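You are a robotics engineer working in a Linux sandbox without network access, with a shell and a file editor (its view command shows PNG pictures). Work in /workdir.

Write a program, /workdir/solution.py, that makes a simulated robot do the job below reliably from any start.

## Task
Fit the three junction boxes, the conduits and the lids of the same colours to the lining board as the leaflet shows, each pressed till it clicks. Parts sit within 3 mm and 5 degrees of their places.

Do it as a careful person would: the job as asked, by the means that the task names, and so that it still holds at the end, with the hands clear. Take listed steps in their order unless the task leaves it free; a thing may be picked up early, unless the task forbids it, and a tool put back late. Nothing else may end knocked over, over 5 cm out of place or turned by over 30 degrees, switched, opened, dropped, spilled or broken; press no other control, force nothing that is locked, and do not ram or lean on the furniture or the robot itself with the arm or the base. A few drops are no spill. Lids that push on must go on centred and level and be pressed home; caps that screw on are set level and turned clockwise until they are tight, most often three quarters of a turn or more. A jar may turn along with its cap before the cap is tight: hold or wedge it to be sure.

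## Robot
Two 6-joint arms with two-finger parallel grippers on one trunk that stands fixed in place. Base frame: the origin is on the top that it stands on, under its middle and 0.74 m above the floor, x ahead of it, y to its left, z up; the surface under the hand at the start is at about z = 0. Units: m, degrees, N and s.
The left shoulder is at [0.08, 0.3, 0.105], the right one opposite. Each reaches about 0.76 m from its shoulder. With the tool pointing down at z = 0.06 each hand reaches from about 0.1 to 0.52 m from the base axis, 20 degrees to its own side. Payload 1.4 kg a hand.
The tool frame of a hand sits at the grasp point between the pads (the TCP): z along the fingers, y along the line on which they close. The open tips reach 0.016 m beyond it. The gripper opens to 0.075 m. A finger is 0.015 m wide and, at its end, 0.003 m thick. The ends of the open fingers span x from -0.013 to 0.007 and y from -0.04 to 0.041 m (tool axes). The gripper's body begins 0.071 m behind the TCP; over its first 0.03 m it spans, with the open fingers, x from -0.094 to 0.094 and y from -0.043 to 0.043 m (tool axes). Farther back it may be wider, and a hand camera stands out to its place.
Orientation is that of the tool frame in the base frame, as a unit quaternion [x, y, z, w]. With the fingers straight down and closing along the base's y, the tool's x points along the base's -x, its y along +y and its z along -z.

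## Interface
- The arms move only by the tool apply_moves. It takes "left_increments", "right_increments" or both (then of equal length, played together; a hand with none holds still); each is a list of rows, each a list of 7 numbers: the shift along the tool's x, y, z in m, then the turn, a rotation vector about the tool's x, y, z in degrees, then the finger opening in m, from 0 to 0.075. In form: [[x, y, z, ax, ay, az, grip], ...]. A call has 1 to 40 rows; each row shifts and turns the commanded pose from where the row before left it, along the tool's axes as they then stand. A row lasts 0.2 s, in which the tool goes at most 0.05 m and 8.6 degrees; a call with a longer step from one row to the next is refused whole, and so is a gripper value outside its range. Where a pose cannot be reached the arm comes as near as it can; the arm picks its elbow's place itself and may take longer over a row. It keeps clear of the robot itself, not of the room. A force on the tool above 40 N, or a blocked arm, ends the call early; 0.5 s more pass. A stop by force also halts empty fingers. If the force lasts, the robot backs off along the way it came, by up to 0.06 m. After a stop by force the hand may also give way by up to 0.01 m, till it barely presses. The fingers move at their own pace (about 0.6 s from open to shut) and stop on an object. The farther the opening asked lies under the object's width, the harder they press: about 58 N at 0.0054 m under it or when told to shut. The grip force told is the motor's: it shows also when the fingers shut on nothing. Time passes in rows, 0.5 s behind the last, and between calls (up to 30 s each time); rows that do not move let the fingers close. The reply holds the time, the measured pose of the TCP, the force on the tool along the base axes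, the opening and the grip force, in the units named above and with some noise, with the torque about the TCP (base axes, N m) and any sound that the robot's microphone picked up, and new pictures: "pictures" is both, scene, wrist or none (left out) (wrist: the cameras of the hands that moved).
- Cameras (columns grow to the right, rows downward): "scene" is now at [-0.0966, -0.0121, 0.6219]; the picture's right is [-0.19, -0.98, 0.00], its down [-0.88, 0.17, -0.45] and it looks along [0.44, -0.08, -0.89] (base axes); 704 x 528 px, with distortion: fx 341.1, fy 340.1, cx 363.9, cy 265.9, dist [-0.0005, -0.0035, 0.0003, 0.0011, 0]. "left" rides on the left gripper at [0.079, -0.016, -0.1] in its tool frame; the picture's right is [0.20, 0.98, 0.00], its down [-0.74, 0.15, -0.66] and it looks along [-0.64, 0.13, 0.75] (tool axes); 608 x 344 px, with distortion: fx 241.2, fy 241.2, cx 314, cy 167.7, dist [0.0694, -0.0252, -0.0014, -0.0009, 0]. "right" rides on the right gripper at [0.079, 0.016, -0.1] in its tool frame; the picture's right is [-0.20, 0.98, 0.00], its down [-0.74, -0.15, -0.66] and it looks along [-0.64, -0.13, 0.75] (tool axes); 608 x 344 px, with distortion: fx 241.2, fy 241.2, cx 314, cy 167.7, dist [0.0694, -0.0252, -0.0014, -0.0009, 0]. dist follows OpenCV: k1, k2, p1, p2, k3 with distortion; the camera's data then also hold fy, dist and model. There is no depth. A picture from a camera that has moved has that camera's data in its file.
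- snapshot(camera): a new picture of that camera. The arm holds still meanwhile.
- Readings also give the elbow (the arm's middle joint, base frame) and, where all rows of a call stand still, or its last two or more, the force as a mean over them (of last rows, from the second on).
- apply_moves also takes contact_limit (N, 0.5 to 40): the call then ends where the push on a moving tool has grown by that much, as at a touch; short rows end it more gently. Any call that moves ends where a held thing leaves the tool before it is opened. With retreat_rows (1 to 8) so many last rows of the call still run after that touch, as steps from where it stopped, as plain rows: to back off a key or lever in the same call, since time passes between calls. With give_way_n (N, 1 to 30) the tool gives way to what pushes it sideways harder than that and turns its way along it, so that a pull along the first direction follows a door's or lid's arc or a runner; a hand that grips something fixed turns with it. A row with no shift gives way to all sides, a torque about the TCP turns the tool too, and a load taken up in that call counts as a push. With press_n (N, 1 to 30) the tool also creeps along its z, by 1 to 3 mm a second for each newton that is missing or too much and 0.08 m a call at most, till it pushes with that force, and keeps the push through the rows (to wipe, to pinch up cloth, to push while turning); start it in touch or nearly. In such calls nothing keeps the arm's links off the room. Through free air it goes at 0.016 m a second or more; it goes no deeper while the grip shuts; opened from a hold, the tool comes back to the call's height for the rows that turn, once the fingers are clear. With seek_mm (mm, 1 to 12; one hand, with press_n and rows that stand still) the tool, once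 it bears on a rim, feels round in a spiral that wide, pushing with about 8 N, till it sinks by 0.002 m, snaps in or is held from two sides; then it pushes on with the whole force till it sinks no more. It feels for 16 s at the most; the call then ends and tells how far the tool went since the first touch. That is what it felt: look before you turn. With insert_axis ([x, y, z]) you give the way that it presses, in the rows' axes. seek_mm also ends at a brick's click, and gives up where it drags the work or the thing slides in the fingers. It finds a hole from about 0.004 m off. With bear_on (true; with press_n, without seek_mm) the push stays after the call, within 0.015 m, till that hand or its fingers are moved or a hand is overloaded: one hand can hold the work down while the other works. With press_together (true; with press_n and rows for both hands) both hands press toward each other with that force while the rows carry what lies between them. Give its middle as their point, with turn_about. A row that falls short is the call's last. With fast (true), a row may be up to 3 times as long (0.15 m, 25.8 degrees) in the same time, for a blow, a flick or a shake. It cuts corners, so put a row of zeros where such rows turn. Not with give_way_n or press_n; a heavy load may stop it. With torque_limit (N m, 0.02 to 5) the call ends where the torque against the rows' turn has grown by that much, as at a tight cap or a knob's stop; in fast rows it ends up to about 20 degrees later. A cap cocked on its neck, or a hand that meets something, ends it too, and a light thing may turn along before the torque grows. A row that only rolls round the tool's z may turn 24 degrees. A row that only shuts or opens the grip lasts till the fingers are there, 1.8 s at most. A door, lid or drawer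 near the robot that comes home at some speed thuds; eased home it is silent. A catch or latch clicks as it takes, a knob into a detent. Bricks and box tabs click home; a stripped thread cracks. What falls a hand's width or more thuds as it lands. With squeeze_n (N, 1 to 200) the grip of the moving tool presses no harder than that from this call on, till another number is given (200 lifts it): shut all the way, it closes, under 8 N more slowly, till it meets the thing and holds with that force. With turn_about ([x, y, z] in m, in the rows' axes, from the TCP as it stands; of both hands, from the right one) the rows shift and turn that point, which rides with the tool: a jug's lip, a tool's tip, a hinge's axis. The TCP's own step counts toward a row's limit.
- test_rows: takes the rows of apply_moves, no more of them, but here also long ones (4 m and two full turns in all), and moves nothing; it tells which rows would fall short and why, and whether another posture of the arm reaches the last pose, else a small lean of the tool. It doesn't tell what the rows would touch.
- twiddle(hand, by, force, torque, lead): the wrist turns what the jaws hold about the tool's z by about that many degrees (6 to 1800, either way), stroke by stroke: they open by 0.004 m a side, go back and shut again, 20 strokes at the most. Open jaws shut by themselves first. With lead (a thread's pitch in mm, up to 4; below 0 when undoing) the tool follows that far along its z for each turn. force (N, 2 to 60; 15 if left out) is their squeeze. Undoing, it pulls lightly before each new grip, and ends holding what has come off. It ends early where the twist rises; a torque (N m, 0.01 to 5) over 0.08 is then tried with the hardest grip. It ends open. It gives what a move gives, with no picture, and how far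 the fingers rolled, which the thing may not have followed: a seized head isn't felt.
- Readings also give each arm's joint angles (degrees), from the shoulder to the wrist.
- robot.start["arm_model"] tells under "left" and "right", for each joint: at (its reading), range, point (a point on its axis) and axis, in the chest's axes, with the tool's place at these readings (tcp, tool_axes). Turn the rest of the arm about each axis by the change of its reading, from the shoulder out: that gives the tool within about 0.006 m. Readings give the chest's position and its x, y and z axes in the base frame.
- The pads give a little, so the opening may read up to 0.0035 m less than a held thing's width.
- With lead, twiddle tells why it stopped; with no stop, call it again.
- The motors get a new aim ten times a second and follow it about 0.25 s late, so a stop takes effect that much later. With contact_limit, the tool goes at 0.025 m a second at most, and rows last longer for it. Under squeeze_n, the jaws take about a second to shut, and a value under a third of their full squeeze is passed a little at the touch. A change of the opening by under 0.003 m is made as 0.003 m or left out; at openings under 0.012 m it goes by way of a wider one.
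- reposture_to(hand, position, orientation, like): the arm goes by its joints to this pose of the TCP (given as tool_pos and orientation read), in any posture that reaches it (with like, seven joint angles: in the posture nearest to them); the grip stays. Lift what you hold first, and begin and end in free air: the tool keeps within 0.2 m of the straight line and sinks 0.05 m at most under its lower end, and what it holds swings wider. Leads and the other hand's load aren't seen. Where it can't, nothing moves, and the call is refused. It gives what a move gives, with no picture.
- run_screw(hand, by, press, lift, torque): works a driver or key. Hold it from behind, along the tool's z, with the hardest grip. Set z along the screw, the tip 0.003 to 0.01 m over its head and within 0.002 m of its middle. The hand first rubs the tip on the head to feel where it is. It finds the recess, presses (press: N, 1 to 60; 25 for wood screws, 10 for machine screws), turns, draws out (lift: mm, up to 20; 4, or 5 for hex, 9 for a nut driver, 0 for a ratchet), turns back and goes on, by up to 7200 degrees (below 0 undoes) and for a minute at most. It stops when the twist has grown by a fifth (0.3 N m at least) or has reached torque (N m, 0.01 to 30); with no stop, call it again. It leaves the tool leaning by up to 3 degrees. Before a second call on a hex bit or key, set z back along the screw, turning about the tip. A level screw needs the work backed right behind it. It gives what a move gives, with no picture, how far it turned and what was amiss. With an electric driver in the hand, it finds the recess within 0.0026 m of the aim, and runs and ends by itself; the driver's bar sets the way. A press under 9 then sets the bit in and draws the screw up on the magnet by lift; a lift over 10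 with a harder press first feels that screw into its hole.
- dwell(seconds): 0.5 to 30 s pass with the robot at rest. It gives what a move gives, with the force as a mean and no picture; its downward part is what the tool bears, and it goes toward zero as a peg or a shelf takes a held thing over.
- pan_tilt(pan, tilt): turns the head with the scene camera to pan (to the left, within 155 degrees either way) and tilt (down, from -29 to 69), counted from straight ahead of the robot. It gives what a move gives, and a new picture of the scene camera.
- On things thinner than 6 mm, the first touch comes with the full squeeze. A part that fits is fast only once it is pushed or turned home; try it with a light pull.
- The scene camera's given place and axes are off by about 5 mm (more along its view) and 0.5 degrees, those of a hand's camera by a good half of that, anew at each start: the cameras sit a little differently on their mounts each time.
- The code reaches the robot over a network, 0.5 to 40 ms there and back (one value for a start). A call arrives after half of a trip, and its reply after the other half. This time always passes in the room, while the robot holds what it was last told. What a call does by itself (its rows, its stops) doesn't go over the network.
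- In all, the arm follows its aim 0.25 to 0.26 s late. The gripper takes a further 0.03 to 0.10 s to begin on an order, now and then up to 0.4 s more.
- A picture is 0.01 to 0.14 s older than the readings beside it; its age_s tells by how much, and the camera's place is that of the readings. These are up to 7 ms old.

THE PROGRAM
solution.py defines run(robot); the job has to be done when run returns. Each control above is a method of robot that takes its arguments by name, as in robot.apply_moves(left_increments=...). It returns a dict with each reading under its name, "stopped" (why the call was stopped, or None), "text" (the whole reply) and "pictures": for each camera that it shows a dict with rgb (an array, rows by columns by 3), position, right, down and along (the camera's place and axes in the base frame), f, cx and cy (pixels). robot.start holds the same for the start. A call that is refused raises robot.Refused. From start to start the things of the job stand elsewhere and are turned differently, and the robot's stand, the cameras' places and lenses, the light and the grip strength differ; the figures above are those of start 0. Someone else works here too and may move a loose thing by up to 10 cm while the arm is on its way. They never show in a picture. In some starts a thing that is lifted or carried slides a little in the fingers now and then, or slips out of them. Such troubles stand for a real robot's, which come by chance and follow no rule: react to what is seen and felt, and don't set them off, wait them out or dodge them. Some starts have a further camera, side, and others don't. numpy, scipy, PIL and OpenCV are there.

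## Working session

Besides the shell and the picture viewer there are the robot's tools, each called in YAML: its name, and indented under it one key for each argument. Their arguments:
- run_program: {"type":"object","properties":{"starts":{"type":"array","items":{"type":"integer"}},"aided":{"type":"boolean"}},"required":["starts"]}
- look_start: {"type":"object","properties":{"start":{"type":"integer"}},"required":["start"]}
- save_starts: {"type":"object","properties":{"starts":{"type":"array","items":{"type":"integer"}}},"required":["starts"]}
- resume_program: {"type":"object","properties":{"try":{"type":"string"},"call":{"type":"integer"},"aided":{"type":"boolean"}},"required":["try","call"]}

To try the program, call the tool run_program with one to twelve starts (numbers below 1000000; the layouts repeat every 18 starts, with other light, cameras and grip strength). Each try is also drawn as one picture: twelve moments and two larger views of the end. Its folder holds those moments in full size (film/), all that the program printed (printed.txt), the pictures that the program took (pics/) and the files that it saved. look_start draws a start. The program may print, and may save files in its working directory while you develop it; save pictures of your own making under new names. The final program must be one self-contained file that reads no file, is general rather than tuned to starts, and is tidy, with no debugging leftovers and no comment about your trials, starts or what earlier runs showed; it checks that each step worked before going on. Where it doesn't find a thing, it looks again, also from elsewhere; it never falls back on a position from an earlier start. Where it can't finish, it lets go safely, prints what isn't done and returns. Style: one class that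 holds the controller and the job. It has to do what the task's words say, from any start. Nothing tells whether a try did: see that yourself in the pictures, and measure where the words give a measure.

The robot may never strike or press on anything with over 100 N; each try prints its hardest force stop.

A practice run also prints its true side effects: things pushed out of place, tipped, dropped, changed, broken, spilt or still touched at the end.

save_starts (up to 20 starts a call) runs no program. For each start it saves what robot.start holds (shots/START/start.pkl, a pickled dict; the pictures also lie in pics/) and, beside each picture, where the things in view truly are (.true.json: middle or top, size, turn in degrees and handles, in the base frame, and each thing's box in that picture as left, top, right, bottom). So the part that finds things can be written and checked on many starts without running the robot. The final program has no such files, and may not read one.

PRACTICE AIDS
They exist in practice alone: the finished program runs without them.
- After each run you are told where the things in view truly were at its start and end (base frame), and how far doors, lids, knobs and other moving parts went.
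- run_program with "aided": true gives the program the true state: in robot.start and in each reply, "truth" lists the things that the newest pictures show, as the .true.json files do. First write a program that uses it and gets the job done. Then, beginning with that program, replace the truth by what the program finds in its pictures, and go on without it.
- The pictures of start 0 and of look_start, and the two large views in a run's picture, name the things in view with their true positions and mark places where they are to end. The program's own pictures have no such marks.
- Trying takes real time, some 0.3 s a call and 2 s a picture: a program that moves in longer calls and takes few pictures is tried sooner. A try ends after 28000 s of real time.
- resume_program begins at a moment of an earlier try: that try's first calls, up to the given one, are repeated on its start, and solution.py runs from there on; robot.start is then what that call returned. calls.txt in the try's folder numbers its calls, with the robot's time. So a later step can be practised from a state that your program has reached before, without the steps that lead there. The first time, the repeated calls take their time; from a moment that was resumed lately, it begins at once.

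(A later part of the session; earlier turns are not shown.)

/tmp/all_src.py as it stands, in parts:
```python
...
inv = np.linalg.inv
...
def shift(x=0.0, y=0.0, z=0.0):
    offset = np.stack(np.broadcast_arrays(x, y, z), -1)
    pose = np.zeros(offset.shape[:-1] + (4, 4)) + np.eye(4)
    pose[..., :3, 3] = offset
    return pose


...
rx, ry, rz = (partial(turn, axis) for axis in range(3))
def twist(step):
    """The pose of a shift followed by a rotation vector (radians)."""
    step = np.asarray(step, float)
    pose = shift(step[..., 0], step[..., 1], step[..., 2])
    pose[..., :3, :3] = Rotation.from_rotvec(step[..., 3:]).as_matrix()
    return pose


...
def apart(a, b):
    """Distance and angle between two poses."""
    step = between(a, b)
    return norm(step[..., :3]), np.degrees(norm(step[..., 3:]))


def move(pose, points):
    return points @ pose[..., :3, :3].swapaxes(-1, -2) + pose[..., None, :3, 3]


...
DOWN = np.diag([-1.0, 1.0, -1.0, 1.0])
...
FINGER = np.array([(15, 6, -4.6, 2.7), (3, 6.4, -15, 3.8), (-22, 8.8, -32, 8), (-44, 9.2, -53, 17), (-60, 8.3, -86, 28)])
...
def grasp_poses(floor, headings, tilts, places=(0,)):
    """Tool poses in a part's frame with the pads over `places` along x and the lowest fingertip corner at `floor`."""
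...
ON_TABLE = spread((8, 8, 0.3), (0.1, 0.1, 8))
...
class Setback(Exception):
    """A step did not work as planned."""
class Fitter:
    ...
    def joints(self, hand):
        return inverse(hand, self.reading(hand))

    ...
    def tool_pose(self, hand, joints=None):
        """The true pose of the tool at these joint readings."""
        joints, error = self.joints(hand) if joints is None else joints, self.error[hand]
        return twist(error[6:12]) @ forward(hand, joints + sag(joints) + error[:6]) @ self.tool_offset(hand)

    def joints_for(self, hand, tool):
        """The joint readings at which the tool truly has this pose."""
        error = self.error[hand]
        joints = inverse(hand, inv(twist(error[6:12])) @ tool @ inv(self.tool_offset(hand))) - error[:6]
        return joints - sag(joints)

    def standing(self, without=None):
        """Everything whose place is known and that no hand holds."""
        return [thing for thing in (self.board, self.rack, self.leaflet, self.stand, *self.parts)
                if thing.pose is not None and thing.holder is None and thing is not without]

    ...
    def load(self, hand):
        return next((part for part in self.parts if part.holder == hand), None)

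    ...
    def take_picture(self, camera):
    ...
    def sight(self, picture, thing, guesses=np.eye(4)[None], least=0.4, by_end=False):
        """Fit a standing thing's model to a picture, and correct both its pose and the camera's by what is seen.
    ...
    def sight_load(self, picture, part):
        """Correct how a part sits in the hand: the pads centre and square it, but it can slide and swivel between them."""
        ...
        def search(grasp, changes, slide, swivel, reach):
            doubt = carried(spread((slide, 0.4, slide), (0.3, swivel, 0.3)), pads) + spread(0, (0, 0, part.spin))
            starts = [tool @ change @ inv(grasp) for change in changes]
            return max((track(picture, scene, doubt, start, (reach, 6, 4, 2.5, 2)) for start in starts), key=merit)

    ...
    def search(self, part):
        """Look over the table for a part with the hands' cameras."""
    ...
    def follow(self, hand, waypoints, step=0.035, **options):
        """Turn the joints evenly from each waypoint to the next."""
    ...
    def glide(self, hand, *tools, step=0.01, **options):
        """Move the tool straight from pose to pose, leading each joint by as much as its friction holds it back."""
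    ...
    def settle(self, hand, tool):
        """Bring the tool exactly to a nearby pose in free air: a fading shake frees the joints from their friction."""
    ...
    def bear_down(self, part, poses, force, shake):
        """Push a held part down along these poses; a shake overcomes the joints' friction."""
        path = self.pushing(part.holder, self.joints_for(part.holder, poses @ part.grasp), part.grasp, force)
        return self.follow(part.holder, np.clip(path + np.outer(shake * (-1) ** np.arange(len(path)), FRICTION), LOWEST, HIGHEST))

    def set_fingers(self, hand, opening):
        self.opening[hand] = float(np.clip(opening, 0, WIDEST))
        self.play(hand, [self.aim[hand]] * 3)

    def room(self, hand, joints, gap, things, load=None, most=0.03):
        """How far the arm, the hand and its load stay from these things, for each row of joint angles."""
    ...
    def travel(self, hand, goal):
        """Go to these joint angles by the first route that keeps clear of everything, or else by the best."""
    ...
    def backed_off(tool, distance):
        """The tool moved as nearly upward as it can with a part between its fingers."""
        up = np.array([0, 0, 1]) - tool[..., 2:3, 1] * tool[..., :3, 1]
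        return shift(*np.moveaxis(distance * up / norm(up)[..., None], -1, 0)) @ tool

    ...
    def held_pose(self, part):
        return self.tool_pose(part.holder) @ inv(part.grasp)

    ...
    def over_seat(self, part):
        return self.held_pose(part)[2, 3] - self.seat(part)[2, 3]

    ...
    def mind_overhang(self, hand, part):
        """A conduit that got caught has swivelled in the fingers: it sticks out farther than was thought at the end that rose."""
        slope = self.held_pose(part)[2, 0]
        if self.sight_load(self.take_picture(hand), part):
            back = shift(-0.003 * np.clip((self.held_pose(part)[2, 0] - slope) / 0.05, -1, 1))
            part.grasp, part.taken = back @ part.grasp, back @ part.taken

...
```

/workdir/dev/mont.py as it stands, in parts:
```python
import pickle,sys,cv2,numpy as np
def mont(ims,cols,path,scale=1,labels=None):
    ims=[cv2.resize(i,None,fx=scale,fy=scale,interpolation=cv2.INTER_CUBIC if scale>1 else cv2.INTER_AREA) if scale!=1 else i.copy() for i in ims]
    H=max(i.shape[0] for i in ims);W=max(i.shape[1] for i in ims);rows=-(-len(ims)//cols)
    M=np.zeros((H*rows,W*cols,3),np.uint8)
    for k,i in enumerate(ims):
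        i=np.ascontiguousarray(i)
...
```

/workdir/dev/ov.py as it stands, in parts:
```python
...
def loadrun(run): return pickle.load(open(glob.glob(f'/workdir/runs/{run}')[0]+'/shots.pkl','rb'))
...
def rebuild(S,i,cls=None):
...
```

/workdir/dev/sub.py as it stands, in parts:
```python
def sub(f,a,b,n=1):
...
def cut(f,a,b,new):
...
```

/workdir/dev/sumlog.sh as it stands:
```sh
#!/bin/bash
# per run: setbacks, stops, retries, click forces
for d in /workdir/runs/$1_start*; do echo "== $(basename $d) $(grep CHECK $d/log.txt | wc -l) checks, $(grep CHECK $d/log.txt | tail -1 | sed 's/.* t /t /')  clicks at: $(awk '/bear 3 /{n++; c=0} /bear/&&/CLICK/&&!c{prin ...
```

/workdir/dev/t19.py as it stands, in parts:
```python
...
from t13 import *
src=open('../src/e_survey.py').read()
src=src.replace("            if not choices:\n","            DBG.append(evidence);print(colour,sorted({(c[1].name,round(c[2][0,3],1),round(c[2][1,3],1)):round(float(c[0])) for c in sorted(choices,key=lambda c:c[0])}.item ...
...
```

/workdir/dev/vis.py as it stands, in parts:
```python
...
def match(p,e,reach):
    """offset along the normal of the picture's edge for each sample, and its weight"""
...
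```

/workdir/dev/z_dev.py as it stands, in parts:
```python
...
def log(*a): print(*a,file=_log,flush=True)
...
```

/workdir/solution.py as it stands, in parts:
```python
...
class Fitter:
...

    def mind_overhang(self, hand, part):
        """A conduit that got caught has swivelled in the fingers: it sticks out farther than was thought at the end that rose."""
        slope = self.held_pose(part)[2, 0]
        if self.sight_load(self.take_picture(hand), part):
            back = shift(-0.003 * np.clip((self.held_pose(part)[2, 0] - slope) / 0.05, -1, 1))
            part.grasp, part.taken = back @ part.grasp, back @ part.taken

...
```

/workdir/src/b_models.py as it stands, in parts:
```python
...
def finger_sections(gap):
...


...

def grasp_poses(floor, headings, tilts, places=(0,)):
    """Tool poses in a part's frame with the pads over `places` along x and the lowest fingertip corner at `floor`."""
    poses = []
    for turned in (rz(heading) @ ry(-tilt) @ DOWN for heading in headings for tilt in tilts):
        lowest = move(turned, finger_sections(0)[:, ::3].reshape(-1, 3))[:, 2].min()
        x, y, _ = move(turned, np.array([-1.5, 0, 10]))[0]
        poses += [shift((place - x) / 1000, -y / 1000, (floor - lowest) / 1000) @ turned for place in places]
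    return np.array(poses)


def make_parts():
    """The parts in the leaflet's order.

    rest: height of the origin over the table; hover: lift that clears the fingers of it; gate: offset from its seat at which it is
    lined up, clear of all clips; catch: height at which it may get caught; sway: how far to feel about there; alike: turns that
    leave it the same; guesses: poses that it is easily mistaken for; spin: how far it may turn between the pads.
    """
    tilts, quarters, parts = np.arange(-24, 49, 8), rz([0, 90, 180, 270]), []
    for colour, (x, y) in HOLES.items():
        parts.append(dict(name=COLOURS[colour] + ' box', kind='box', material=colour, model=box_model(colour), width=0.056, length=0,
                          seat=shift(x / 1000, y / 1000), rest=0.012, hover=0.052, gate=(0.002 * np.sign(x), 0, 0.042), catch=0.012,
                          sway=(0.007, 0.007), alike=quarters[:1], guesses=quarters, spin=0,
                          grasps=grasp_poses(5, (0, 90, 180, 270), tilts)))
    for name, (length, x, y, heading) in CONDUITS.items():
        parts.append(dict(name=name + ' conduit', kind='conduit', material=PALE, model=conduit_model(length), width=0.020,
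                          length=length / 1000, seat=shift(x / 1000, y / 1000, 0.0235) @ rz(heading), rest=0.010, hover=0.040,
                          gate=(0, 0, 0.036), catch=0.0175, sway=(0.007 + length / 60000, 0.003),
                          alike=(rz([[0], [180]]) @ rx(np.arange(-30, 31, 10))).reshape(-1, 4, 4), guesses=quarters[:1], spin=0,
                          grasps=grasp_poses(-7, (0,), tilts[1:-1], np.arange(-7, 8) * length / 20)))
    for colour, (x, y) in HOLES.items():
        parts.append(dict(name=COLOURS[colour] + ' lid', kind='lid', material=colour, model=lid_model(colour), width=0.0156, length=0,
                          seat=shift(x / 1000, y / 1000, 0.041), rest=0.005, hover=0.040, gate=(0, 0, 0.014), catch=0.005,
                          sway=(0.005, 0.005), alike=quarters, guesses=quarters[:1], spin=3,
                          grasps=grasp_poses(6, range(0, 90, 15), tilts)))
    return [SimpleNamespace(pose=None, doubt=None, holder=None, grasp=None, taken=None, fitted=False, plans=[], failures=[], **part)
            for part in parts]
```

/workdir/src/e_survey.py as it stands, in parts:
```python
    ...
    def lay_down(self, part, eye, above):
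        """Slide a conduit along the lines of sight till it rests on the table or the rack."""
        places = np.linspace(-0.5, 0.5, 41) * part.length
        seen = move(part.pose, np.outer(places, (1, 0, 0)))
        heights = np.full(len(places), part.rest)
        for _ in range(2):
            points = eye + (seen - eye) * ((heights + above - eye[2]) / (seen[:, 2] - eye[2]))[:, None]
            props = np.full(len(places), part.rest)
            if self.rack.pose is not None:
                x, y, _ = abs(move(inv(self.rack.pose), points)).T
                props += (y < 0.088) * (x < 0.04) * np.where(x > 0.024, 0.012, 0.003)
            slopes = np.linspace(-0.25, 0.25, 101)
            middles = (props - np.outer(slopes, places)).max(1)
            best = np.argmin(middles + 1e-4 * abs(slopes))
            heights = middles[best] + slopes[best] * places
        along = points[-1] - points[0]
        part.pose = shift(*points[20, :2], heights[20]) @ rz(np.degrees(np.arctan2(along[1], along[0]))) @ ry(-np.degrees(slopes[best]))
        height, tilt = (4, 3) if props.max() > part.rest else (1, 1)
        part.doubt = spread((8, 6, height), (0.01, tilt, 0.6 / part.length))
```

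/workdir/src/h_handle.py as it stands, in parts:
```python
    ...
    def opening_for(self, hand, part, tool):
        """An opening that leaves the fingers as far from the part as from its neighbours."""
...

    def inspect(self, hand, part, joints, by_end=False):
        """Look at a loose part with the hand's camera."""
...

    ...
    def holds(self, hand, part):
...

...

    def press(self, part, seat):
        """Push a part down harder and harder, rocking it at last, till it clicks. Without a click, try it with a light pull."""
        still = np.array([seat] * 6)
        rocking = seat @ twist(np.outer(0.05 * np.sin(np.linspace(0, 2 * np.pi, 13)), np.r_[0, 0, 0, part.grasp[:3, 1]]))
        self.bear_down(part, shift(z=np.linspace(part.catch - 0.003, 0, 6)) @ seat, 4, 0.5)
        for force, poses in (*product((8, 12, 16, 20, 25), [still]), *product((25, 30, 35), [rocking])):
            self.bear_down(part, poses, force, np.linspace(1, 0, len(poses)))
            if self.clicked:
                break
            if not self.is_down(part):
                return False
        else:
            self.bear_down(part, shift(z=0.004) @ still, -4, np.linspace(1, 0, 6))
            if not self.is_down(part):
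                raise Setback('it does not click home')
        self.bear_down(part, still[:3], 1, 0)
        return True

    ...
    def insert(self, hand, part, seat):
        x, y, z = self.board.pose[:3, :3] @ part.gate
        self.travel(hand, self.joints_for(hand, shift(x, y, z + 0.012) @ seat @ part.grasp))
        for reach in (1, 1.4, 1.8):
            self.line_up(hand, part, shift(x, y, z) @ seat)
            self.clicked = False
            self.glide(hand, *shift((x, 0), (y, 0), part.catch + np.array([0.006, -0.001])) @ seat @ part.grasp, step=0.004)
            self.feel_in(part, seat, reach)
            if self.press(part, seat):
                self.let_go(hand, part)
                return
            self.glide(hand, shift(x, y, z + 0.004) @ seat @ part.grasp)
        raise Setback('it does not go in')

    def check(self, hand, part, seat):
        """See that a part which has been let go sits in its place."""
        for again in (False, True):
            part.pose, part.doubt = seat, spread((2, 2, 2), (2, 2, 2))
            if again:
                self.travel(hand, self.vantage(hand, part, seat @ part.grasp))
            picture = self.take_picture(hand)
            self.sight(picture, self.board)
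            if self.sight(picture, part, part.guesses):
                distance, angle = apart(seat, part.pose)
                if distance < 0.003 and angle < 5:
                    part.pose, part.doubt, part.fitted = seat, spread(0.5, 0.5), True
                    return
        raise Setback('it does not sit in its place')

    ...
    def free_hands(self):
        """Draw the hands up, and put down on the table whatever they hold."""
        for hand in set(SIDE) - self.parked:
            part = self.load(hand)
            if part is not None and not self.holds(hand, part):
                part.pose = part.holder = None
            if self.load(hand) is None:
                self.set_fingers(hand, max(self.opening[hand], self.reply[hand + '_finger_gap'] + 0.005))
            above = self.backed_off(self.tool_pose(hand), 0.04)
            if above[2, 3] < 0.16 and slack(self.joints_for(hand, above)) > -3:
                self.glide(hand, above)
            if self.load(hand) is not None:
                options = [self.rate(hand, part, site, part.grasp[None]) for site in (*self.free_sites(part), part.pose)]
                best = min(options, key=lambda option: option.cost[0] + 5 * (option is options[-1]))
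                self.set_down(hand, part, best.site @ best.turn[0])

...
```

```bash
cd /workdir/dev; cat > t76.py <<'E'
# room of the hand at the seat with the measured grasp, against the force at which it clicked
from ov import *
import re,multiprocessing as mp
def one(run):
    S=loadrun(run);res=[];L=open('/workdir/runs/'+run+'/log.txt').read().split('\n');pic=None;done=True
    for l in L:
        m=re.match(r'\s+pic(\d+) load',l)
        if m: pic=int(m.group(1));done=False
        m=re.search(r'bear (\d+) \w+ CLICK',l)
        if m and not done:
            done=True;F,p=rebuild(S,pic);t=F.load(p.camera);F.sight_load(p,t);F.sight(p,F.board)
            seat=min(F.seat(t)@t.alike,key=lambda A:apart(A,F.held_pose(t))[1])
            q=F.joints_for(p.camera,seat@t.grasp)[None]
            res.append((run,pic,t.name,int(m.group(1)),round(1000*F.room(p.camera,q,t.width,F.standing())[0],1),q[0].round()))
    return res
if __name__=='__main__':
    runs=[os.path.basename(d) for d in sorted(glob.glob('/workdir/runs/030_*')+glob.glob('/workdir/runs/032_*'))]
    R=sum(mp.Pool(2).map(one,runs,1),[])
    for k in('box','short','medium','long','lid'):
        print(k,sorted((r[4],r[3]) for r in R if k in r[2]))
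    for r in R:
        if r[3]>=(30 if 'box' in r[2] else 20): print(r)
E
OMP_NUM_THREADS=1 python3 t76.py | sed 's/np.float64//g; s/((/(/g; s/), \([0-9]*\))/:\1/g'; cd ..; for r in 027 029 030 032; do dev/sumlog.sh $r 0; done | grep -c NONE
```

```text
box [(2.3:20, (2.3:25, (2.5:20, (2.6:20, (2.7:20, (3.0:25, (3.1:20, (3.1:20, (3.1:20, (3.2:25, (3.6:20, (3.7:25, (3.9:25, (3.9:25, (4.1:25, (4.3:20, (4.3:25, (4.4:25, (4.5:20, (4.5:25, (4.6:20, (4.7:20, (4.7:20, (4.7:25, (4.8:20, (4.8:25, (4.8:25, (4.9:25, (5.0:20, (5.1:20, (5.3:25, (5.5:25, (5.7:25, (6.1:20, (6.1:20, (6.1:25, (6.4:20, (6.4:25, (6.5:20, (6.5:20, (6.7:20, (6.7:25, (6.8:20, (6.9:20, (7.3:25, (7.7:20, (8.4:20, (10.5:20]
short [(-0.7:35, (-0.4:25, (1.9:4, (3.0:4, (3.8:4, (3.9:4, (4.0:4, (4.8:4, (7.0:4, (7.3:3, (7.3:4, (7.3:8, (8.3:4, (8.6:4, (9.0:8]
medium [(12.4:16, (12.9:8, (13.9:12, (14.4:12, (14.4:20, (14.8:4, (15.1:4, (15.4:4, (15.4:8, (15.9:8, (16.0:8, (16.1:4, (16.8:8, (17.1:8, (18.9:16]
long [(10.0:3, (11.9:3, (12.6:4, (12.8:12, (13.4:12, (13.6:4, (13.7:8, (14.3:4, (14.6:12, (14.8:20, (15.3:4, (15.3:8, (16.9:4, (16.9:12, (18.5:4]
lid [(12.1:12, (12.9:12, (13.1:12, (13.2:12, (13.2:12, (13.3:16, (13.4:12, (13.4:12, (13.4:16, (13.5:12, (13.5:16, (13.6:12, (13.6:12, (13.6:12, (13.7:12, (13.8:12, (13.9:12, (13.9:12, (14.0:3, (14.0:12, (14.1:12, (14.1:12, (14.1:12, (14.1:16, (14.2:16, (14.2:16, (14.3:12, (14.3:12, (14.4:16, (14.4:16, (14.5:12, (14.5:12, (14.5:16, (14.6:12, (14.6:16, (14.8:12, (14.9:12, (14.9:16, (15.1:12, (15.2:16, (15.3:12, (15.9:12, (15.9:12, (16.0:16, (16.1:16]
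('030_start50', 36, 'short conduit', 25, (-0.4), array([-45.,  33.,  75.,  62.,  -4.,  44.]))
('032_start46', 50, 'medium conduit', 20, (14.4), array([-59.,  -6., 122.,  56.,   4., -30.]))
('032_start46', 57, 'long conduit', 20, (14.8), array([-34.,   9., 107.,  55.,  -1., -54.]))
('032_start50', 42, 'short conduit', 35, (-0.7), array([-45.,  34.,  75.,  62.,  -4.,  44.]))
0
```

```bash
cd /workdir/dev; OMP_NUM_THREADS=1 python3 ov.py 032_start50 '[38,40]' 2 1.3
```

```text
(no output)
```

View /workdir/view/a.png

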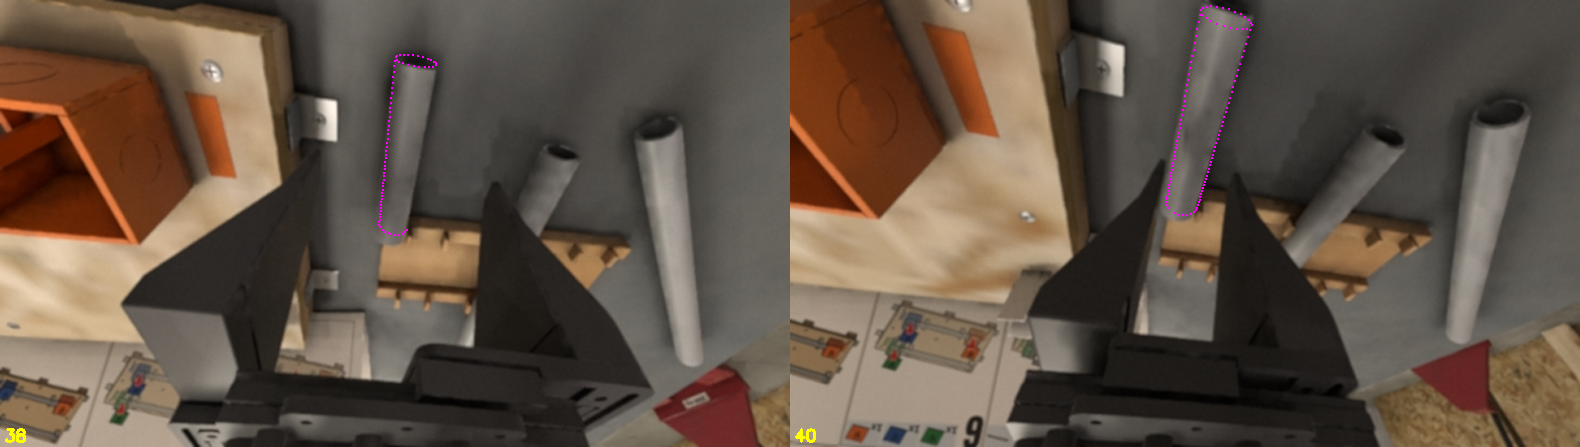

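```bash
cd /workdir/dev; cat > t77.py <<'E'
from lib import *
zs=np.linspace(15,-60,300);front=np.interp(-zs,-FINGER[:,0],FINGER[:,1]);back=np.interp(-zs,-FINGER[:,0],FINGER[:,2])
E=np.vstack([np.c_[front,0*zs,zs],np.c_[back,0*zs,zs]])/1000
for tilt in range(-24,49,8):
    row=[]
    for place in (6,4,2,0,-2,-4,-5,-6,-8):
        g=grasp_poses(5,(0,),[tilt],[place])[0];P=move(g,E)*1000
        s=[s for s in range(37) if ((P[:,2]+s<37)&(abs(P[:,0])>14.5)).any()]
        row.append(max(s) if s else 0)
    print(tilt,row)
E
python3 t77.py
```

```text
-24 [28, 27, 26, 25, 24, 23, 22, 27, 27]
-16 [27, 26, 24, 23, 21, 20, 19, 29, 29]
-8 [26, 24, 23, 21, 19, 16, 15, 14, 30]
0 [25, 23, 20, 18, 15, 12, 10, 13, 31]
8 [23, 19, 16, 12, 8, 13, 17, 21, 31]
16 [20, 15, 10, 7, 12, 17, 20, 23, 29]
24 [15, 6, 9, 13, 16, 20, 22, 24, 28]
32 [8, 11, 14, 16, 19, 21, 23, 24, 27]
40 [13, 15, 17, 19, 21, 23, 24, 25, 27]
48 [16, 18, 19, 21, 22, 24, 25, 25, 27]
```

```bash
cd /workdir/dev; python3 - <<'E'
from sub import *
cut('b_models.py',"def grasp_poses(","def make_parts(",'''def grasp_poses(floor, headings, stances):
    """Tool poses in a part's frame with the lowest fingertip corner at `floor`; a stance is a tilt and the pads' offset."""
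    poses = []
    for heading, (tilt, offset) in product(headings, stances):
        turned = ry(-tilt) @ DOWN
        lowest = move(turned, finger_sections(0)[:, ::3].reshape(-1, 3))[:, 2].min()
        x = move(turned, np.array([-1.5, 0, 10]))[0, 0]
        poses.append(rz(heading) @ shift((offset - x) / 1000, 0, (floor - lowest) / 1000) @ turned)
    return np.array(poses)


''')
sub('b_models.py',"""    tilts, quarters, parts = np.arange(-24, 49, 8), rz([0, 90, 180, 270]), []
""","""    tilts, quarters, parts = np.arange(-24, 49, 8), rz([0, 90, 180, 270]), []
    beside_notch = list(zip(tilts, np.interp(tilts, (-24, 8, 16, 48), (0, 5.5, -6, -2))))
""")
sub('b_models.py',"grasp_poses(5, (0, 90, 180, 270), tilts)","grasp_poses(5, (0, 90, 180, 270), beside_notch)")
sub('b_models.py',"grasp_poses(-7, (0,), tilts[1:-1], np.arange(-7, 8) * length / 20)","grasp_poses(-7, [0], product(tilts[1:-1], np.arange(-7, 8) * length / 20))")
sub('b_models.py',"grasp_poses(6, range(0, 90, 15), tilts)","grasp_poses(6, range(0, 90, 15), product(tilts, [0]))")
cut('e_survey.py',"            props = np.full(len(places), part.rest)\n","            slopes = np.linspace","""            x, y, _ = np.ones((3, len(places))) if self.rack.pose is None else abs(move(inv(self.rack.pose), points)).T
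            props = part.rest + (y < 0.088) * (x < 0.04) * np.where(x > 0.024, 0.012, 0.003)
""")
sub('e_survey.py',"height, tilt = (4, 3) if props.max() > part.rest else (1, 1)","height, tilt = (4, max(3, 0.5 / part.length)) if ((y < 0.105) & (x < 0.057)).any() else (1, 1)")
cut('h_handle.py',"    def press(","    def mind_overhang(",'''    def press(self, hand, part, seat):
        """Push a part down harder and harder, rocking it at last, till it has clicked and stays so."""
        still = np.array([seat] * 6)
        rocking = seat @ twist(np.outer(0.05 * np.sin(np.linspace(0, 2 * np.pi, 13)), np.r_[0, 0, 0, part.grasp[:3, 1]]))
        self.bear_down(part, shift(z=np.linspace(part.catch - 0.003, 0, 6)) @ seat, 4, 0.5)
        for force, poses in (*product((8, 12, 16, 20, 25), [still]), *product((25, 30, 35), [rocking])):
            self.bear_down(part, poses, force, np.linspace(1, 0, len(poses)))
            if self.clicked:
                self.ease(hand)
            if self.clicked or self.over_seat(part) > min(0.005, 0.6 * part.catch):
                break
        return self.clicked

    def ease(self, hand):
        """Take the push off without pulling: the aim comes back to where the arm is."""
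        for _ in range(3):
            self.follow(hand, [self.joints(hand)] * 2)

    def let_go(self, hand, part):
        widening = self.opening_for(hand, part, self.tool_pose(hand)) - part.width
        part.pose, part.holder = self.held_pose(part), None
        self.set_fingers(hand, self.reply[hand + '_finger_gap'] + 0.001 + widening)
        self.glide(hand, self.backed_off(self.tool_pose(hand), part.hover))

    def set_down(self, hand, part, site):
        """Put a part on the table; one that hangs askew in the fingers is let go a little higher."""
        self.travel(hand, self.joints_for(hand, shift(z=0.04) @ site @ part.grasp))
        self.settle(hand, shift(z=0.03) @ site @ part.grasp)
        square = self.holds(hand, part) and self.sight_load(self.take_picture(hand), part)
        self.glide(hand, shift(z=-0.004 if square else part.hover / 2) @ site @ part.grasp, step=0.004)
        self.ease(hand)
        self.let_go(hand, part)
        part.pose, part.doubt = site, ON_TABLE
        self.inspect(hand, part)

''')
sub('h_handle.py',"""            self.clicked = False
""","""            if len(part.failures) < 2 and self.room(hand, self.joints_for(hand, seat @ part.grasp), part.width, self.standing()) < 0.0005:
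                raise Setback('it sits badly in the hand')
            self.clicked = False
""")
sub('h_handle.py',"if self.press(part, seat):","if self.press(hand, part, seat):")
sub('h_handle.py',"if distance < 0.003 and angle < 5:","if self.clicked and distance < 0.003 and angle < 5:")
sub('h_handle.py',"if part is not None and not self.holds(hand, part):","if part is not None and self.reply[hand + '_finger_gap'] < 0.0015:")
E
grep -h "fingers 0 " ../runs/0[23]*/log.txt | awk '{print $4}' | sort -n | awk '{printf "%.3f\n",$1}' | uniq -c | head -20; cat > t78.py <<'E'
from ov import *
S=loadrun('032_start50');F,p=rebuild(S,42);t=F.load('left');print(F.room('left',F.joints('left'),t.width,F.standing()))
E
python3 t78.py
```

```text
     59 0.014
     74 0.015
     73 0.018
     72 0.019
      1 0.050
    220 0.055
0.02024011020380834
```

```bash
cd /workdir; ./mk r3; cp -r src /tmp/src_034
```

```text
(no output)
```

run_program:
  starts: [43,50,54,55,56,57,58,59,60,61,62,63]
  aided: true

```text
start 43: the program ran to its end; ended at 815 s after 380 calls; force stops 0; side effects: none; picture: runs/034_start43/film.png
truly, at the start (base frame, m): junction box middle [0.116, -0.04, 0.027], turned 66.0 degrees; box lid middle [0.501, -0.182, 0.014], turned -16.0 degrees; junction box middle [0.474, -0.072, 0.027], turned 171.0 degrees; box lid middle [0.3, -0.196, 0.014], turned -107.0 degrees; junction box middle [0.339, -0.106, 0.027], turned -17.0 degrees; box lid middle [0.399, -0.226, 0.014], turned 75.0 degrees; long conduit middle [0.36, 0.606, 0.022], turned 0.0 degrees; medium conduit middle [0.445, 0.444, 0.01], turned 8.0 degrees; short conduit middle [0.433, 0.666, 0.01], turned 94.0 degrees; leaflet middle [0.611, 0.188, 0.133],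 turned -89.0 degrees
truly, at the end (base frame, m): junction box middle [0.255, 0.33, 0.056], turned -90.0 degrees; box lid middle [0.255, 0.33, 0.09], turned 90.0 degrees; junction box middle [0.255, 0.07, 0.056], turned -90.0 degrees; box lid middle [0.255, 0.07, 0.09], turned -90.0 degrees; junction box middle [0.395, 0.07, 0.056], turned -90.0 degrees; box lid middle [0.395, 0.07, 0.09], turned 90.0 degrees; long conduit middle [0.395, 0.234, 0.064], turned -90.0 degrees; medium conduit middle [0.255, 0.2, 0.064], turned -90.0 degrees; short conduit middle [0.325, 0.07, 0.064], turned 90.0 degrees
SETBACK #62 blue box it is not where it was seen
All parts are fitted.

start 50: the program ran to its end; ended at 792 s after 376 calls; force stops 0; side effects: none; picture: runs/034_start50/film.png
truly, at the start (base frame, m): junction box middle [0.345, -0.18, 0.027], turned -152.0 degrees; box lid middle [0.566, -0.281, 0.014], turned 176.0 degrees; junction box middle [0.519, -0.186, 0.027], turned 46.0 degrees; box lid middle [0.158, 0.039, 0.014], turned -60.0 degrees; junction box middle [0.386, -0.352, 0.027], turned -152.0 degrees; box lid middle [0.044, -0.138, 0.014], turned 2.0 degrees; long conduit middle [0.346, 0.589, 0.01], turned -140.0 degrees; medium conduit middle [0.36, 0.444, 0.022], turned 0.0 degrees; short conduit middle [0.27, 0.36, 0.016], turned 90.0 degrees; leaflet middle [0.553, 0.148, 0.133], turned -84.0 degrees
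truly, at the end (base frame, m): junction box middle [0.255, 0.23, 0.056], turned -90.0 degrees; box lid middle [0.255, 0.23, 0.09], turned -90.0 degrees; junction box middle [0.255, -0.03, 0.056], turned -90.0 degrees; box lid middle [0.255, -0.03, 0.09], turned -90.0 degrees; junction box middle [0.395, -0.03, 0.056], turned -90.0 degrees; box lid middle [0.395, -0.03, 0.09], turned 0.0 degrees; long conduit middle [0.395, 0.134, 0.064], turned 90.0 degrees; medium conduit middle [0.255, 0.1, 0.064], turned -90.0 degrees; short conduit middle [0.325, -0.03, 0.064], turned 90.0 degrees
SETBACK #169 short conduit it sits badly in the hand
All parts are fitted.

start 54: the program ran to its end; ended at 1008 s after 455 calls; force stops 0; side effects: none; picture: runs/034_start54/film.png
truly, at the start (base frame, m): junction box middle [0.555, -0.403, 0.027], turned 74.0 degrees; box lid middle [0.406, -0.584, 0.014], turned 58.0 degrees; junction box middle [0.344, -0.439, 0.027], turned 38.0 degrees; box lid middle [0.203, -0.387, 0.014], turned 101.0 degrees; junction box middle [0.462, -0.375, 0.027], turned 82.0 degrees; box lid middle [0.087, -0.473, 0.014], turned -53.0 degrees; long conduit middle [0.277, 0.281, 0.019], turned 180.0 degrees; medium conduit middle [0.297, 0.361, 0.01], turned 178.0 degrees; short conduit middle [0.418, 0.158, 0.01], turned -179.0 degrees; insulating tape middle [0.71, 0.4, 0.01], turned -90.0 degrees; leaflet middle [0.572, -0.085, 0.133], turned -96.0 degrees
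truly, at the end (base frame, m): junction box middle [0.255, 0.03, 0.056], turned -90.0 degrees; box lid middle [0.255, 0.03, 0.09], turned -180.0 degrees; junction box middle [0.255, -0.23, 0.056], turned -90.0 degrees; box lid middle [0.255, -0.23, 0.09], turned -180.0 degrees; junction box middle [0.395, -0.23, 0.056], turned -90.0 degrees; box lid middle [0.395, -0.23, 0.09], turned 89.0 degrees; long conduit middle [0.395, -0.066, 0.064], turned 90.0 degrees; medium conduit middle [0.255, -0.1, 0.064], turned 90.0 degrees; short conduit middle [0.325, -0.23, 0.064], turned 91.0 degrees
SETBACK #174 green box it is not where it was seen
All parts are fitted.

start 55: the program ran to its end; ended at 672 s after 332 calls; force stops 0; side effects: none; picture: runs/034_start55/film.png
truly, at the start (base frame, m): junction box middle [0.284, -0.375, 0.027], turned -162.0 degrees; box lid middle [0.15, -0.426, 0.014], turned -17.0 degrees; junction box middle [0.549, -0.406, 0.027], turned -130.0 degrees; box lid middle [0.198, -0.556, 0.014], turned -36.0 degrees; junction box middle [0.41, -0.445, 0.027], turned 3.0 degrees; box lid middle [0.312, -0.6, 0.014], turned -82.0 degrees; long conduit middle [0.36, 0.306, 0.022], turned 0.0 degrees; medium conduit middle [0.36, 0.244, 0.022], turned 0.0 degrees; short conduit middle [0.433, 0.145, 0.012], turned 144.0 degrees; insulating tape middle [0.71, 0.4, 0.01], turned -90.0 degrees; leaflet middle [0.614, -0.051, 0.133], turned -99.0 degrees
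truly, at the end (base frame, m): junction box middle [0.255, 0.03, 0.056], turned -90.0 degrees; box lid middle [0.255, 0.03, 0.09], turned 90.0 degrees; junction box middle [0.255, -0.23, 0.056], turned -91.0 degrees; box lid middle [0.255, -0.23, 0.09], turned 0.0 degrees; junction box middle [0.395, -0.23, 0.056], turned -90.0 degrees; box lid middle [0.395, -0.23, 0.09], turned 0.0 degrees; long conduit middle [0.395, -0.066, 0.064], turned -90.0 degrees; medium conduit middle [0.255, -0.1, 0.064], turned -90.0 degrees; short conduit middle [0.325, -0.23, 0.064], turned 103.0 degrees
SETBACK #227 orange lid it is not where it was seen
All parts are fitted.

start 56: the program ran to its end; ended at 616 s after 301 calls; force stops 0; side effects: none; picture: runs/034_start56/film.png
truly, at the start (base frame, m): junction box middle [0.245, -0.337, 0.027], turned -177.0 degrees; box lid middle [0.304, -0.449, 0.014], turned -119.0 degrees; junction box middle [0.387, -0.268, 0.027], turned -167.0 degrees; box lid middle [0.146, -0.188, 0.014], turned -180.0 degrees; junction box middle [0.299, -0.256, 0.027], turned -87.0 degrees; box lid middle [0.55, -0.429, 0.014], turned 36.0 degrees; long conduit middle [0.365, 0.466, 0.01], turned -20.0 degrees; medium conduit middle [0.36, 0.344, 0.022], turned 0.0 degrees; short conduit middle [0.461, 0.264, 0.01], turned 168.0 degrees; leaflet middle [0.582, -0.079, 0.133], turned -97.0 degrees; insulating tape middle [0.71, 0.5, 0.01], turned -90.0 degrees
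truly, at the end (base frame, m): junction box middle [0.255, 0.13, 0.056], turned -91.0 degrees; box lid middle [0.255, 0.13, 0.09], turned 0.0 degrees; junction box middle [0.255, -0.13, 0.056], turned -90.0 degrees; box lid middle [0.255, -0.13, 0.09], turned 180.0 degrees; junction box middle [0.395, -0.13, 0.056], turned -90.0 degrees; box lid middle [0.395, -0.13, 0.09], turned 90.0 degrees; long conduit middle [0.395, 0.034, 0.064], turned -90.0 degrees; medium conduit middle [0.255, 0.0, 0.064], turned -90.0 degrees; short conduit middle [0.325, -0.13, 0.064], turned 90.0 degrees
All parts are fitted.

start 57: the program ran to its end; ended at 1020 s after 450 calls; force stops 0; side effects: none; picture: runs/034_start57/film.png
truly, at the start (base frame, m): junction box middle [0.515, -0.262, 0.027], turned -37.0 degrees; box lid middle [0.459, -0.507, 0.014], turned 155.0 degrees; junction box middle [0.362, -0.378, 0.027], turned 21.0 degrees; box lid middle [0.311, -0.495, 0.014], turned -63.0 degrees; junction box middle [0.242, -0.308, 0.027], turned 49.0 degrees; box lid middle [0.193, -0.48, 0.014], turned 73.0 degrees; long conduit middle [0.351, 0.499, 0.01], turned -4.0 degrees; medium conduit middle [0.36, 0.344, 0.022], turned 0.0 degrees; short conduit middle [0.302, 0.218, 0.012], turned -86.0 degrees; leaflet middle [0.569, 0.088, 0.133], turned -75.0 degrees; insulating tape middle [0.71, 0.5, 0.01], turned -90.0 degrees
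truly, at the end (base frame, m): junction box middle [0.255, 0.13, 0.056], turned -90.0 degrees; box lid middle [0.255, 0.13, 0.09], turned -89.0 degrees; junction box middle [0.255, -0.13, 0.056], turned -90.0 degrees; box lid middle [0.255, -0.13, 0.09], turned 0.0 degrees; junction box middle [0.395, -0.13, 0.056], turned -90.0 degrees; box lid middle [0.395, -0.13, 0.09], turned 179.0 degrees; long conduit middle [0.395, 0.034, 0.064], turned -90.0 degrees; medium conduit middle [0.255, 0.0, 0.064], turned -90.0 degrees; short conduit middle [0.325, -0.13, 0.064], turned 90.0 degrees
SETBACK #111 green box it is not where it was seen
SETBACK #285 long conduit it is not seen in the hand
All parts are fitted.

start 58: the program ran to its end; ended at 830 s after 398 calls; force stops 0; side effects: none; picture: runs/034_start58/film.png
truly, at the start (base frame, m): junction box middle [0.126, -0.618, 0.027], turned -34.0 degrees; box lid middle [0.274, -0.551, 0.014], turned -173.0 degrees; junction box middle [0.394, -0.513, 0.027], turned 66.0 degrees; box lid middle [0.136, -0.499, 0.014], turned 63.0 degrees; junction box middle [0.514, -0.696, 0.027], turned -65.0 degrees; box lid middle [0.585, -0.59, 0.014], turned -117.0 degrees; long conduit middle [0.288, 0.267, 0.01], turned 22.0 degrees; medium conduit middle [0.237, 0.064, 0.016], turned 31.0 degrees; short conduit middle [0.476, -0.134, 0.01], turned -176.0 degrees; insulating tape middle [0.71, 0.3, 0.01], turned -90.0 degrees
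truly, at the end (base frame, m): junction box middle [0.255, -0.07, 0.056], turned -90.0 degrees; box lid middle [0.255, -0.07, 0.09], turned -90.0 degrees; junction box middle [0.255, -0.33, 0.056], turned -91.0 degrees; box lid middle [0.255, -0.33, 0.09], turned -180.0 degrees; junction box middle [0.395, -0.33, 0.056], turned -90.0 degrees; box lid middle [0.395, -0.33, 0.09], turned -90.0 degrees; long conduit middle [0.395, -0.166, 0.064], turned -90.0 degrees; medium conduit middle [0.255, -0.2, 0.064], turned 90.0 degrees; short conduit middle [0.325, -0.33, 0.064], turned 90.0 degrees
SETBACK #24 orange box it is not where it was seen
All parts are fitted.

start 59: the program ran to its end; ended at 810 s after 370 calls; force stops 0; side effects: none; picture: runs/034_start59/film.png
truly, at the start (base frame, m): junction box middle [0.182, -0.092, 0.027], turned 83.0 degrees; box lid middle [0.294, -0.302, 0.014], turned -19.0 degrees; junction box middle [0.465, -0.136, 0.027], turned 15.0 degrees; box lid middle [0.181, -0.177, 0.014], turned -118.0 degrees; junction box middle [0.428, -0.259, 0.027], turned 133.0 degrees; box lid middle [0.342, -0.113, 0.014], turned 42.0 degrees; long conduit middle [0.375, 0.717, 0.01], turned 35.0 degrees; medium conduit middle [0.256, 0.506, 0.017], turned -170.0 degrees; short conduit middle [0.325, 0.442, 0.01], turned 80.0 degrees; leaflet middle [0.614, 0.198, 0.133], turned -78.0 degrees
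truly, at the end (base frame, m): junction box middle [0.255, 0.33, 0.056], turned -90.0 degrees; box lid middle [0.255, 0.33, 0.09], turned -179.0 degrees; junction box middle [0.255, 0.07, 0.056], turned -90.0 degrees; box lid middle [0.255, 0.07, 0.09], turned -90.0 degrees; junction box middle [0.395, 0.07, 0.056], turned -91.0 degrees; box lid middle [0.395, 0.07, 0.09], turned 90.0 degrees; long conduit middle [0.395, 0.234, 0.064], turned -90.0 degrees; medium conduit middle [0.255, 0.2, 0.064], turned 90.0 degrees; short conduit middle [0.325, 0.07, 0.064], turned 90.0 degrees
All parts are fitted.

start 60: the program ran to its end; ended at 684 s after 339 calls; force stops 0; side effects: none; picture: runs/034_start60/film.png
truly, at the start (base frame, m): junction box middle [0.314, -0.243, 0.027], turned 86.0 degrees; box lid middle [0.35, -0.07, 0.014], turned 44.0 degrees; junction box middle [0.551, -0.225, 0.027], turned -167.0 degrees; box lid middle [0.144, -0.161, 0.014], turned -46.0 degrees; junction box middle [0.16, -0.051, 0.027], turned 176.0 degrees; box lid middle [0.12, 0.104, 0.014], turned 170.0 degrees; long conduit middle [0.357, 0.7, 0.01], turned -6.0 degrees; medium conduit middle [0.36, 0.544, 0.022], turned 0.0 degrees; short conduit middle [0.472, 0.242, 0.01], turned 3.0 degrees; leaflet middle [0.639, 0.246, 0.133], turned -90.0 degrees
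truly, at the end (base frame, m): junction box middle [0.255, 0.33, 0.056], turned -90.0 degrees; box lid middle [0.255, 0.33, 0.09], turned -180.0 degrees; junction box middle [0.255, 0.07, 0.056], turned -90.0 degrees; box lid middle [0.255, 0.07, 0.09], turned 0.0 degrees; junction box middle [0.395, 0.07, 0.056], turned -90.0 degrees; box lid middle [0.395, 0.07, 0.09], turned -180.0 degrees; long conduit middle [0.395, 0.234, 0.064], turned -90.0 degrees; medium conduit middle [0.255, 0.2, 0.064], turned -90.0 degrees; short conduit middle [0.325, 0.07, 0.064], turned 90.0 degrees
All parts are fitted.

start 61: the program ran to its end; ended at 858 s after 394 calls; force stops 0; side effects: none; picture: runs/034_start61/film.png
truly, at the start (base frame, m): junction box middle [0.116, -0.04, 0.027], turned 66.0 degrees; box lid middle [0.501, -0.182, 0.014], turned -16.0 degrees; junction box middle [0.474, -0.072, 0.027], turned 171.0 degrees; box lid middle [0.3, -0.196, 0.014], turned -107.0 degrees; junction box middle [0.339, -0.106, 0.027], turned -17.0 degrees; box lid middle [0.399, -0.226, 0.014], turned 75.0 degrees; long conduit middle [0.36, 0.606, 0.022], turned 0.0 degrees; medium conduit middle [0.445, 0.444, 0.01], turned 8.0 degrees; short conduit middle [0.433, 0.666, 0.01], turned 94.0 degrees; leaflet middle [0.611, 0.188, 0.133], turned -89.0 degrees
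truly, at the end (base frame, m): junction box middle [0.255, 0.33, 0.056], turned -90.0 degrees; box lid middle [0.255, 0.33, 0.09], turned 90.0 degrees; junction box middle [0.255, 0.07, 0.056], turned -90.0 degrees; box lid middle [0.255, 0.07, 0.09], turned -90.0 degrees; junction box middle [0.395, 0.07, 0.056], turned -89.0 degrees; box lid middle [0.395, 0.07, 0.09], turned 90.0 degrees; long conduit middle [0.395, 0.234, 0.064], turned -90.0 degrees; medium conduit middle [0.255, 0.2, 0.064], turned -90.0 degrees; short conduit middle [0.325, 0.07, 0.064], turned 90.0 degrees
All parts are fitted.

start 62: the program ran to its end; ended at 690 s after 333 calls; force stops 0; side effects: none; picture: runs/034_start62/film.png
truly, at the start (base frame, m): junction box middle [0.331, -0.179, 0.027], turned 121.0 degrees; box lid middle [0.526, -0.366, 0.014], turned 19.0 degrees; junction box middle [0.289, -0.35, 0.027], turned -147.0 degrees; box lid middle [0.452, -0.184, 0.014], turned 102.0 degrees; junction box middle [0.118, -0.12, 0.027], turned -140.0 degrees; box lid middle [0.39, -0.329, 0.014], turned -39.0 degrees; long conduit middle [0.36, 0.506, 0.022], turned 0.0 degrees; medium conduit middle [0.36, 0.444, 0.022], turned 0.0 degrees; short conduit middle [0.36, 0.384, 0.022], turned -90.0 degrees; leaflet middle [0.567, 0.132, 0.133], turned -88.0 degrees
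truly, at the end (base frame, m): junction box middle [0.255, 0.23, 0.056], turned -90.0 degrees; box lid middle [0.255, 0.23, 0.09], turned 91.0 degrees; junction box middle [0.255, -0.03, 0.056], turned -90.0 degrees; box lid middle [0.255, -0.03, 0.09], turned -180.0 degrees; junction box middle [0.395, -0.03, 0.056], turned -90.0 degrees; box lid middle [0.395, -0.03, 0.09], turned 0.0 degrees; long conduit middle [0.395, 0.134, 0.064], turned -90.0 degrees; medium conduit middle [0.255, 0.1, 0.064], turned -90.0 degrees; short conduit middle [0.325, -0.03, 0.064], turned -90.0 degrees
All parts are fitted.

start 63: the program ran to its end; ended at 914 s after 401 calls; force stops 0; side effects: none; picture: runs/034_start63/film.png
truly, at the start (base frame, m): junction box middle [0.325, -0.225, 0.027], turned 159.0 degrees; box lid middle [0.426, -0.39, 0.014], turned -41.0 degrees; junction box middle [0.531, -0.231, 0.027], turned -9.0 degrees; box lid middle [0.268, -0.33, 0.014], turned 59.0 degrees; junction box middle [0.175, -0.241, 0.027], turned -172.0 degrees; long conduit middle [0.301, 0.535, 0.01], turned -175.0 degrees; medium conduit middle [0.479, 0.289, 0.01], turned 178.0 degrees; short conduit middle [0.239, 0.331, 0.01], turned -104.0 degrees; leaflet middle [0.559, 0.047, 0.133], turned -91.0 degrees; insulating tape middle [0.71, 0.55, 0.01], turned -90.0 degrees
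truly, at the end (base frame, m): junction box middle [0.255, 0.18, 0.056], turned -90.0 degrees; box lid middle [0.255, 0.18, 0.09], turned 1.0 degrees; junction box middle [0.255, -0.08, 0.056], turned -90.0 degrees; box lid middle [0.255, -0.08, 0.09], turned 90.0 degrees; junction box middle [0.395, -0.08, 0.056], turned -90.0 degrees; box lid middle [0.395, -0.08, 0.09], turned -180.0 degrees; long conduit middle [0.395, 0.084, 0.064], turned 90.0 degrees; medium conduit middle [0.255, 0.05, 0.064], turned 90.0 degrees; short conduit middle [0.325, -0.08, 0.064], turned 90.0 degrees
SETBACK #313 blue lid it is not seen in the hand
All parts are fitted.
```

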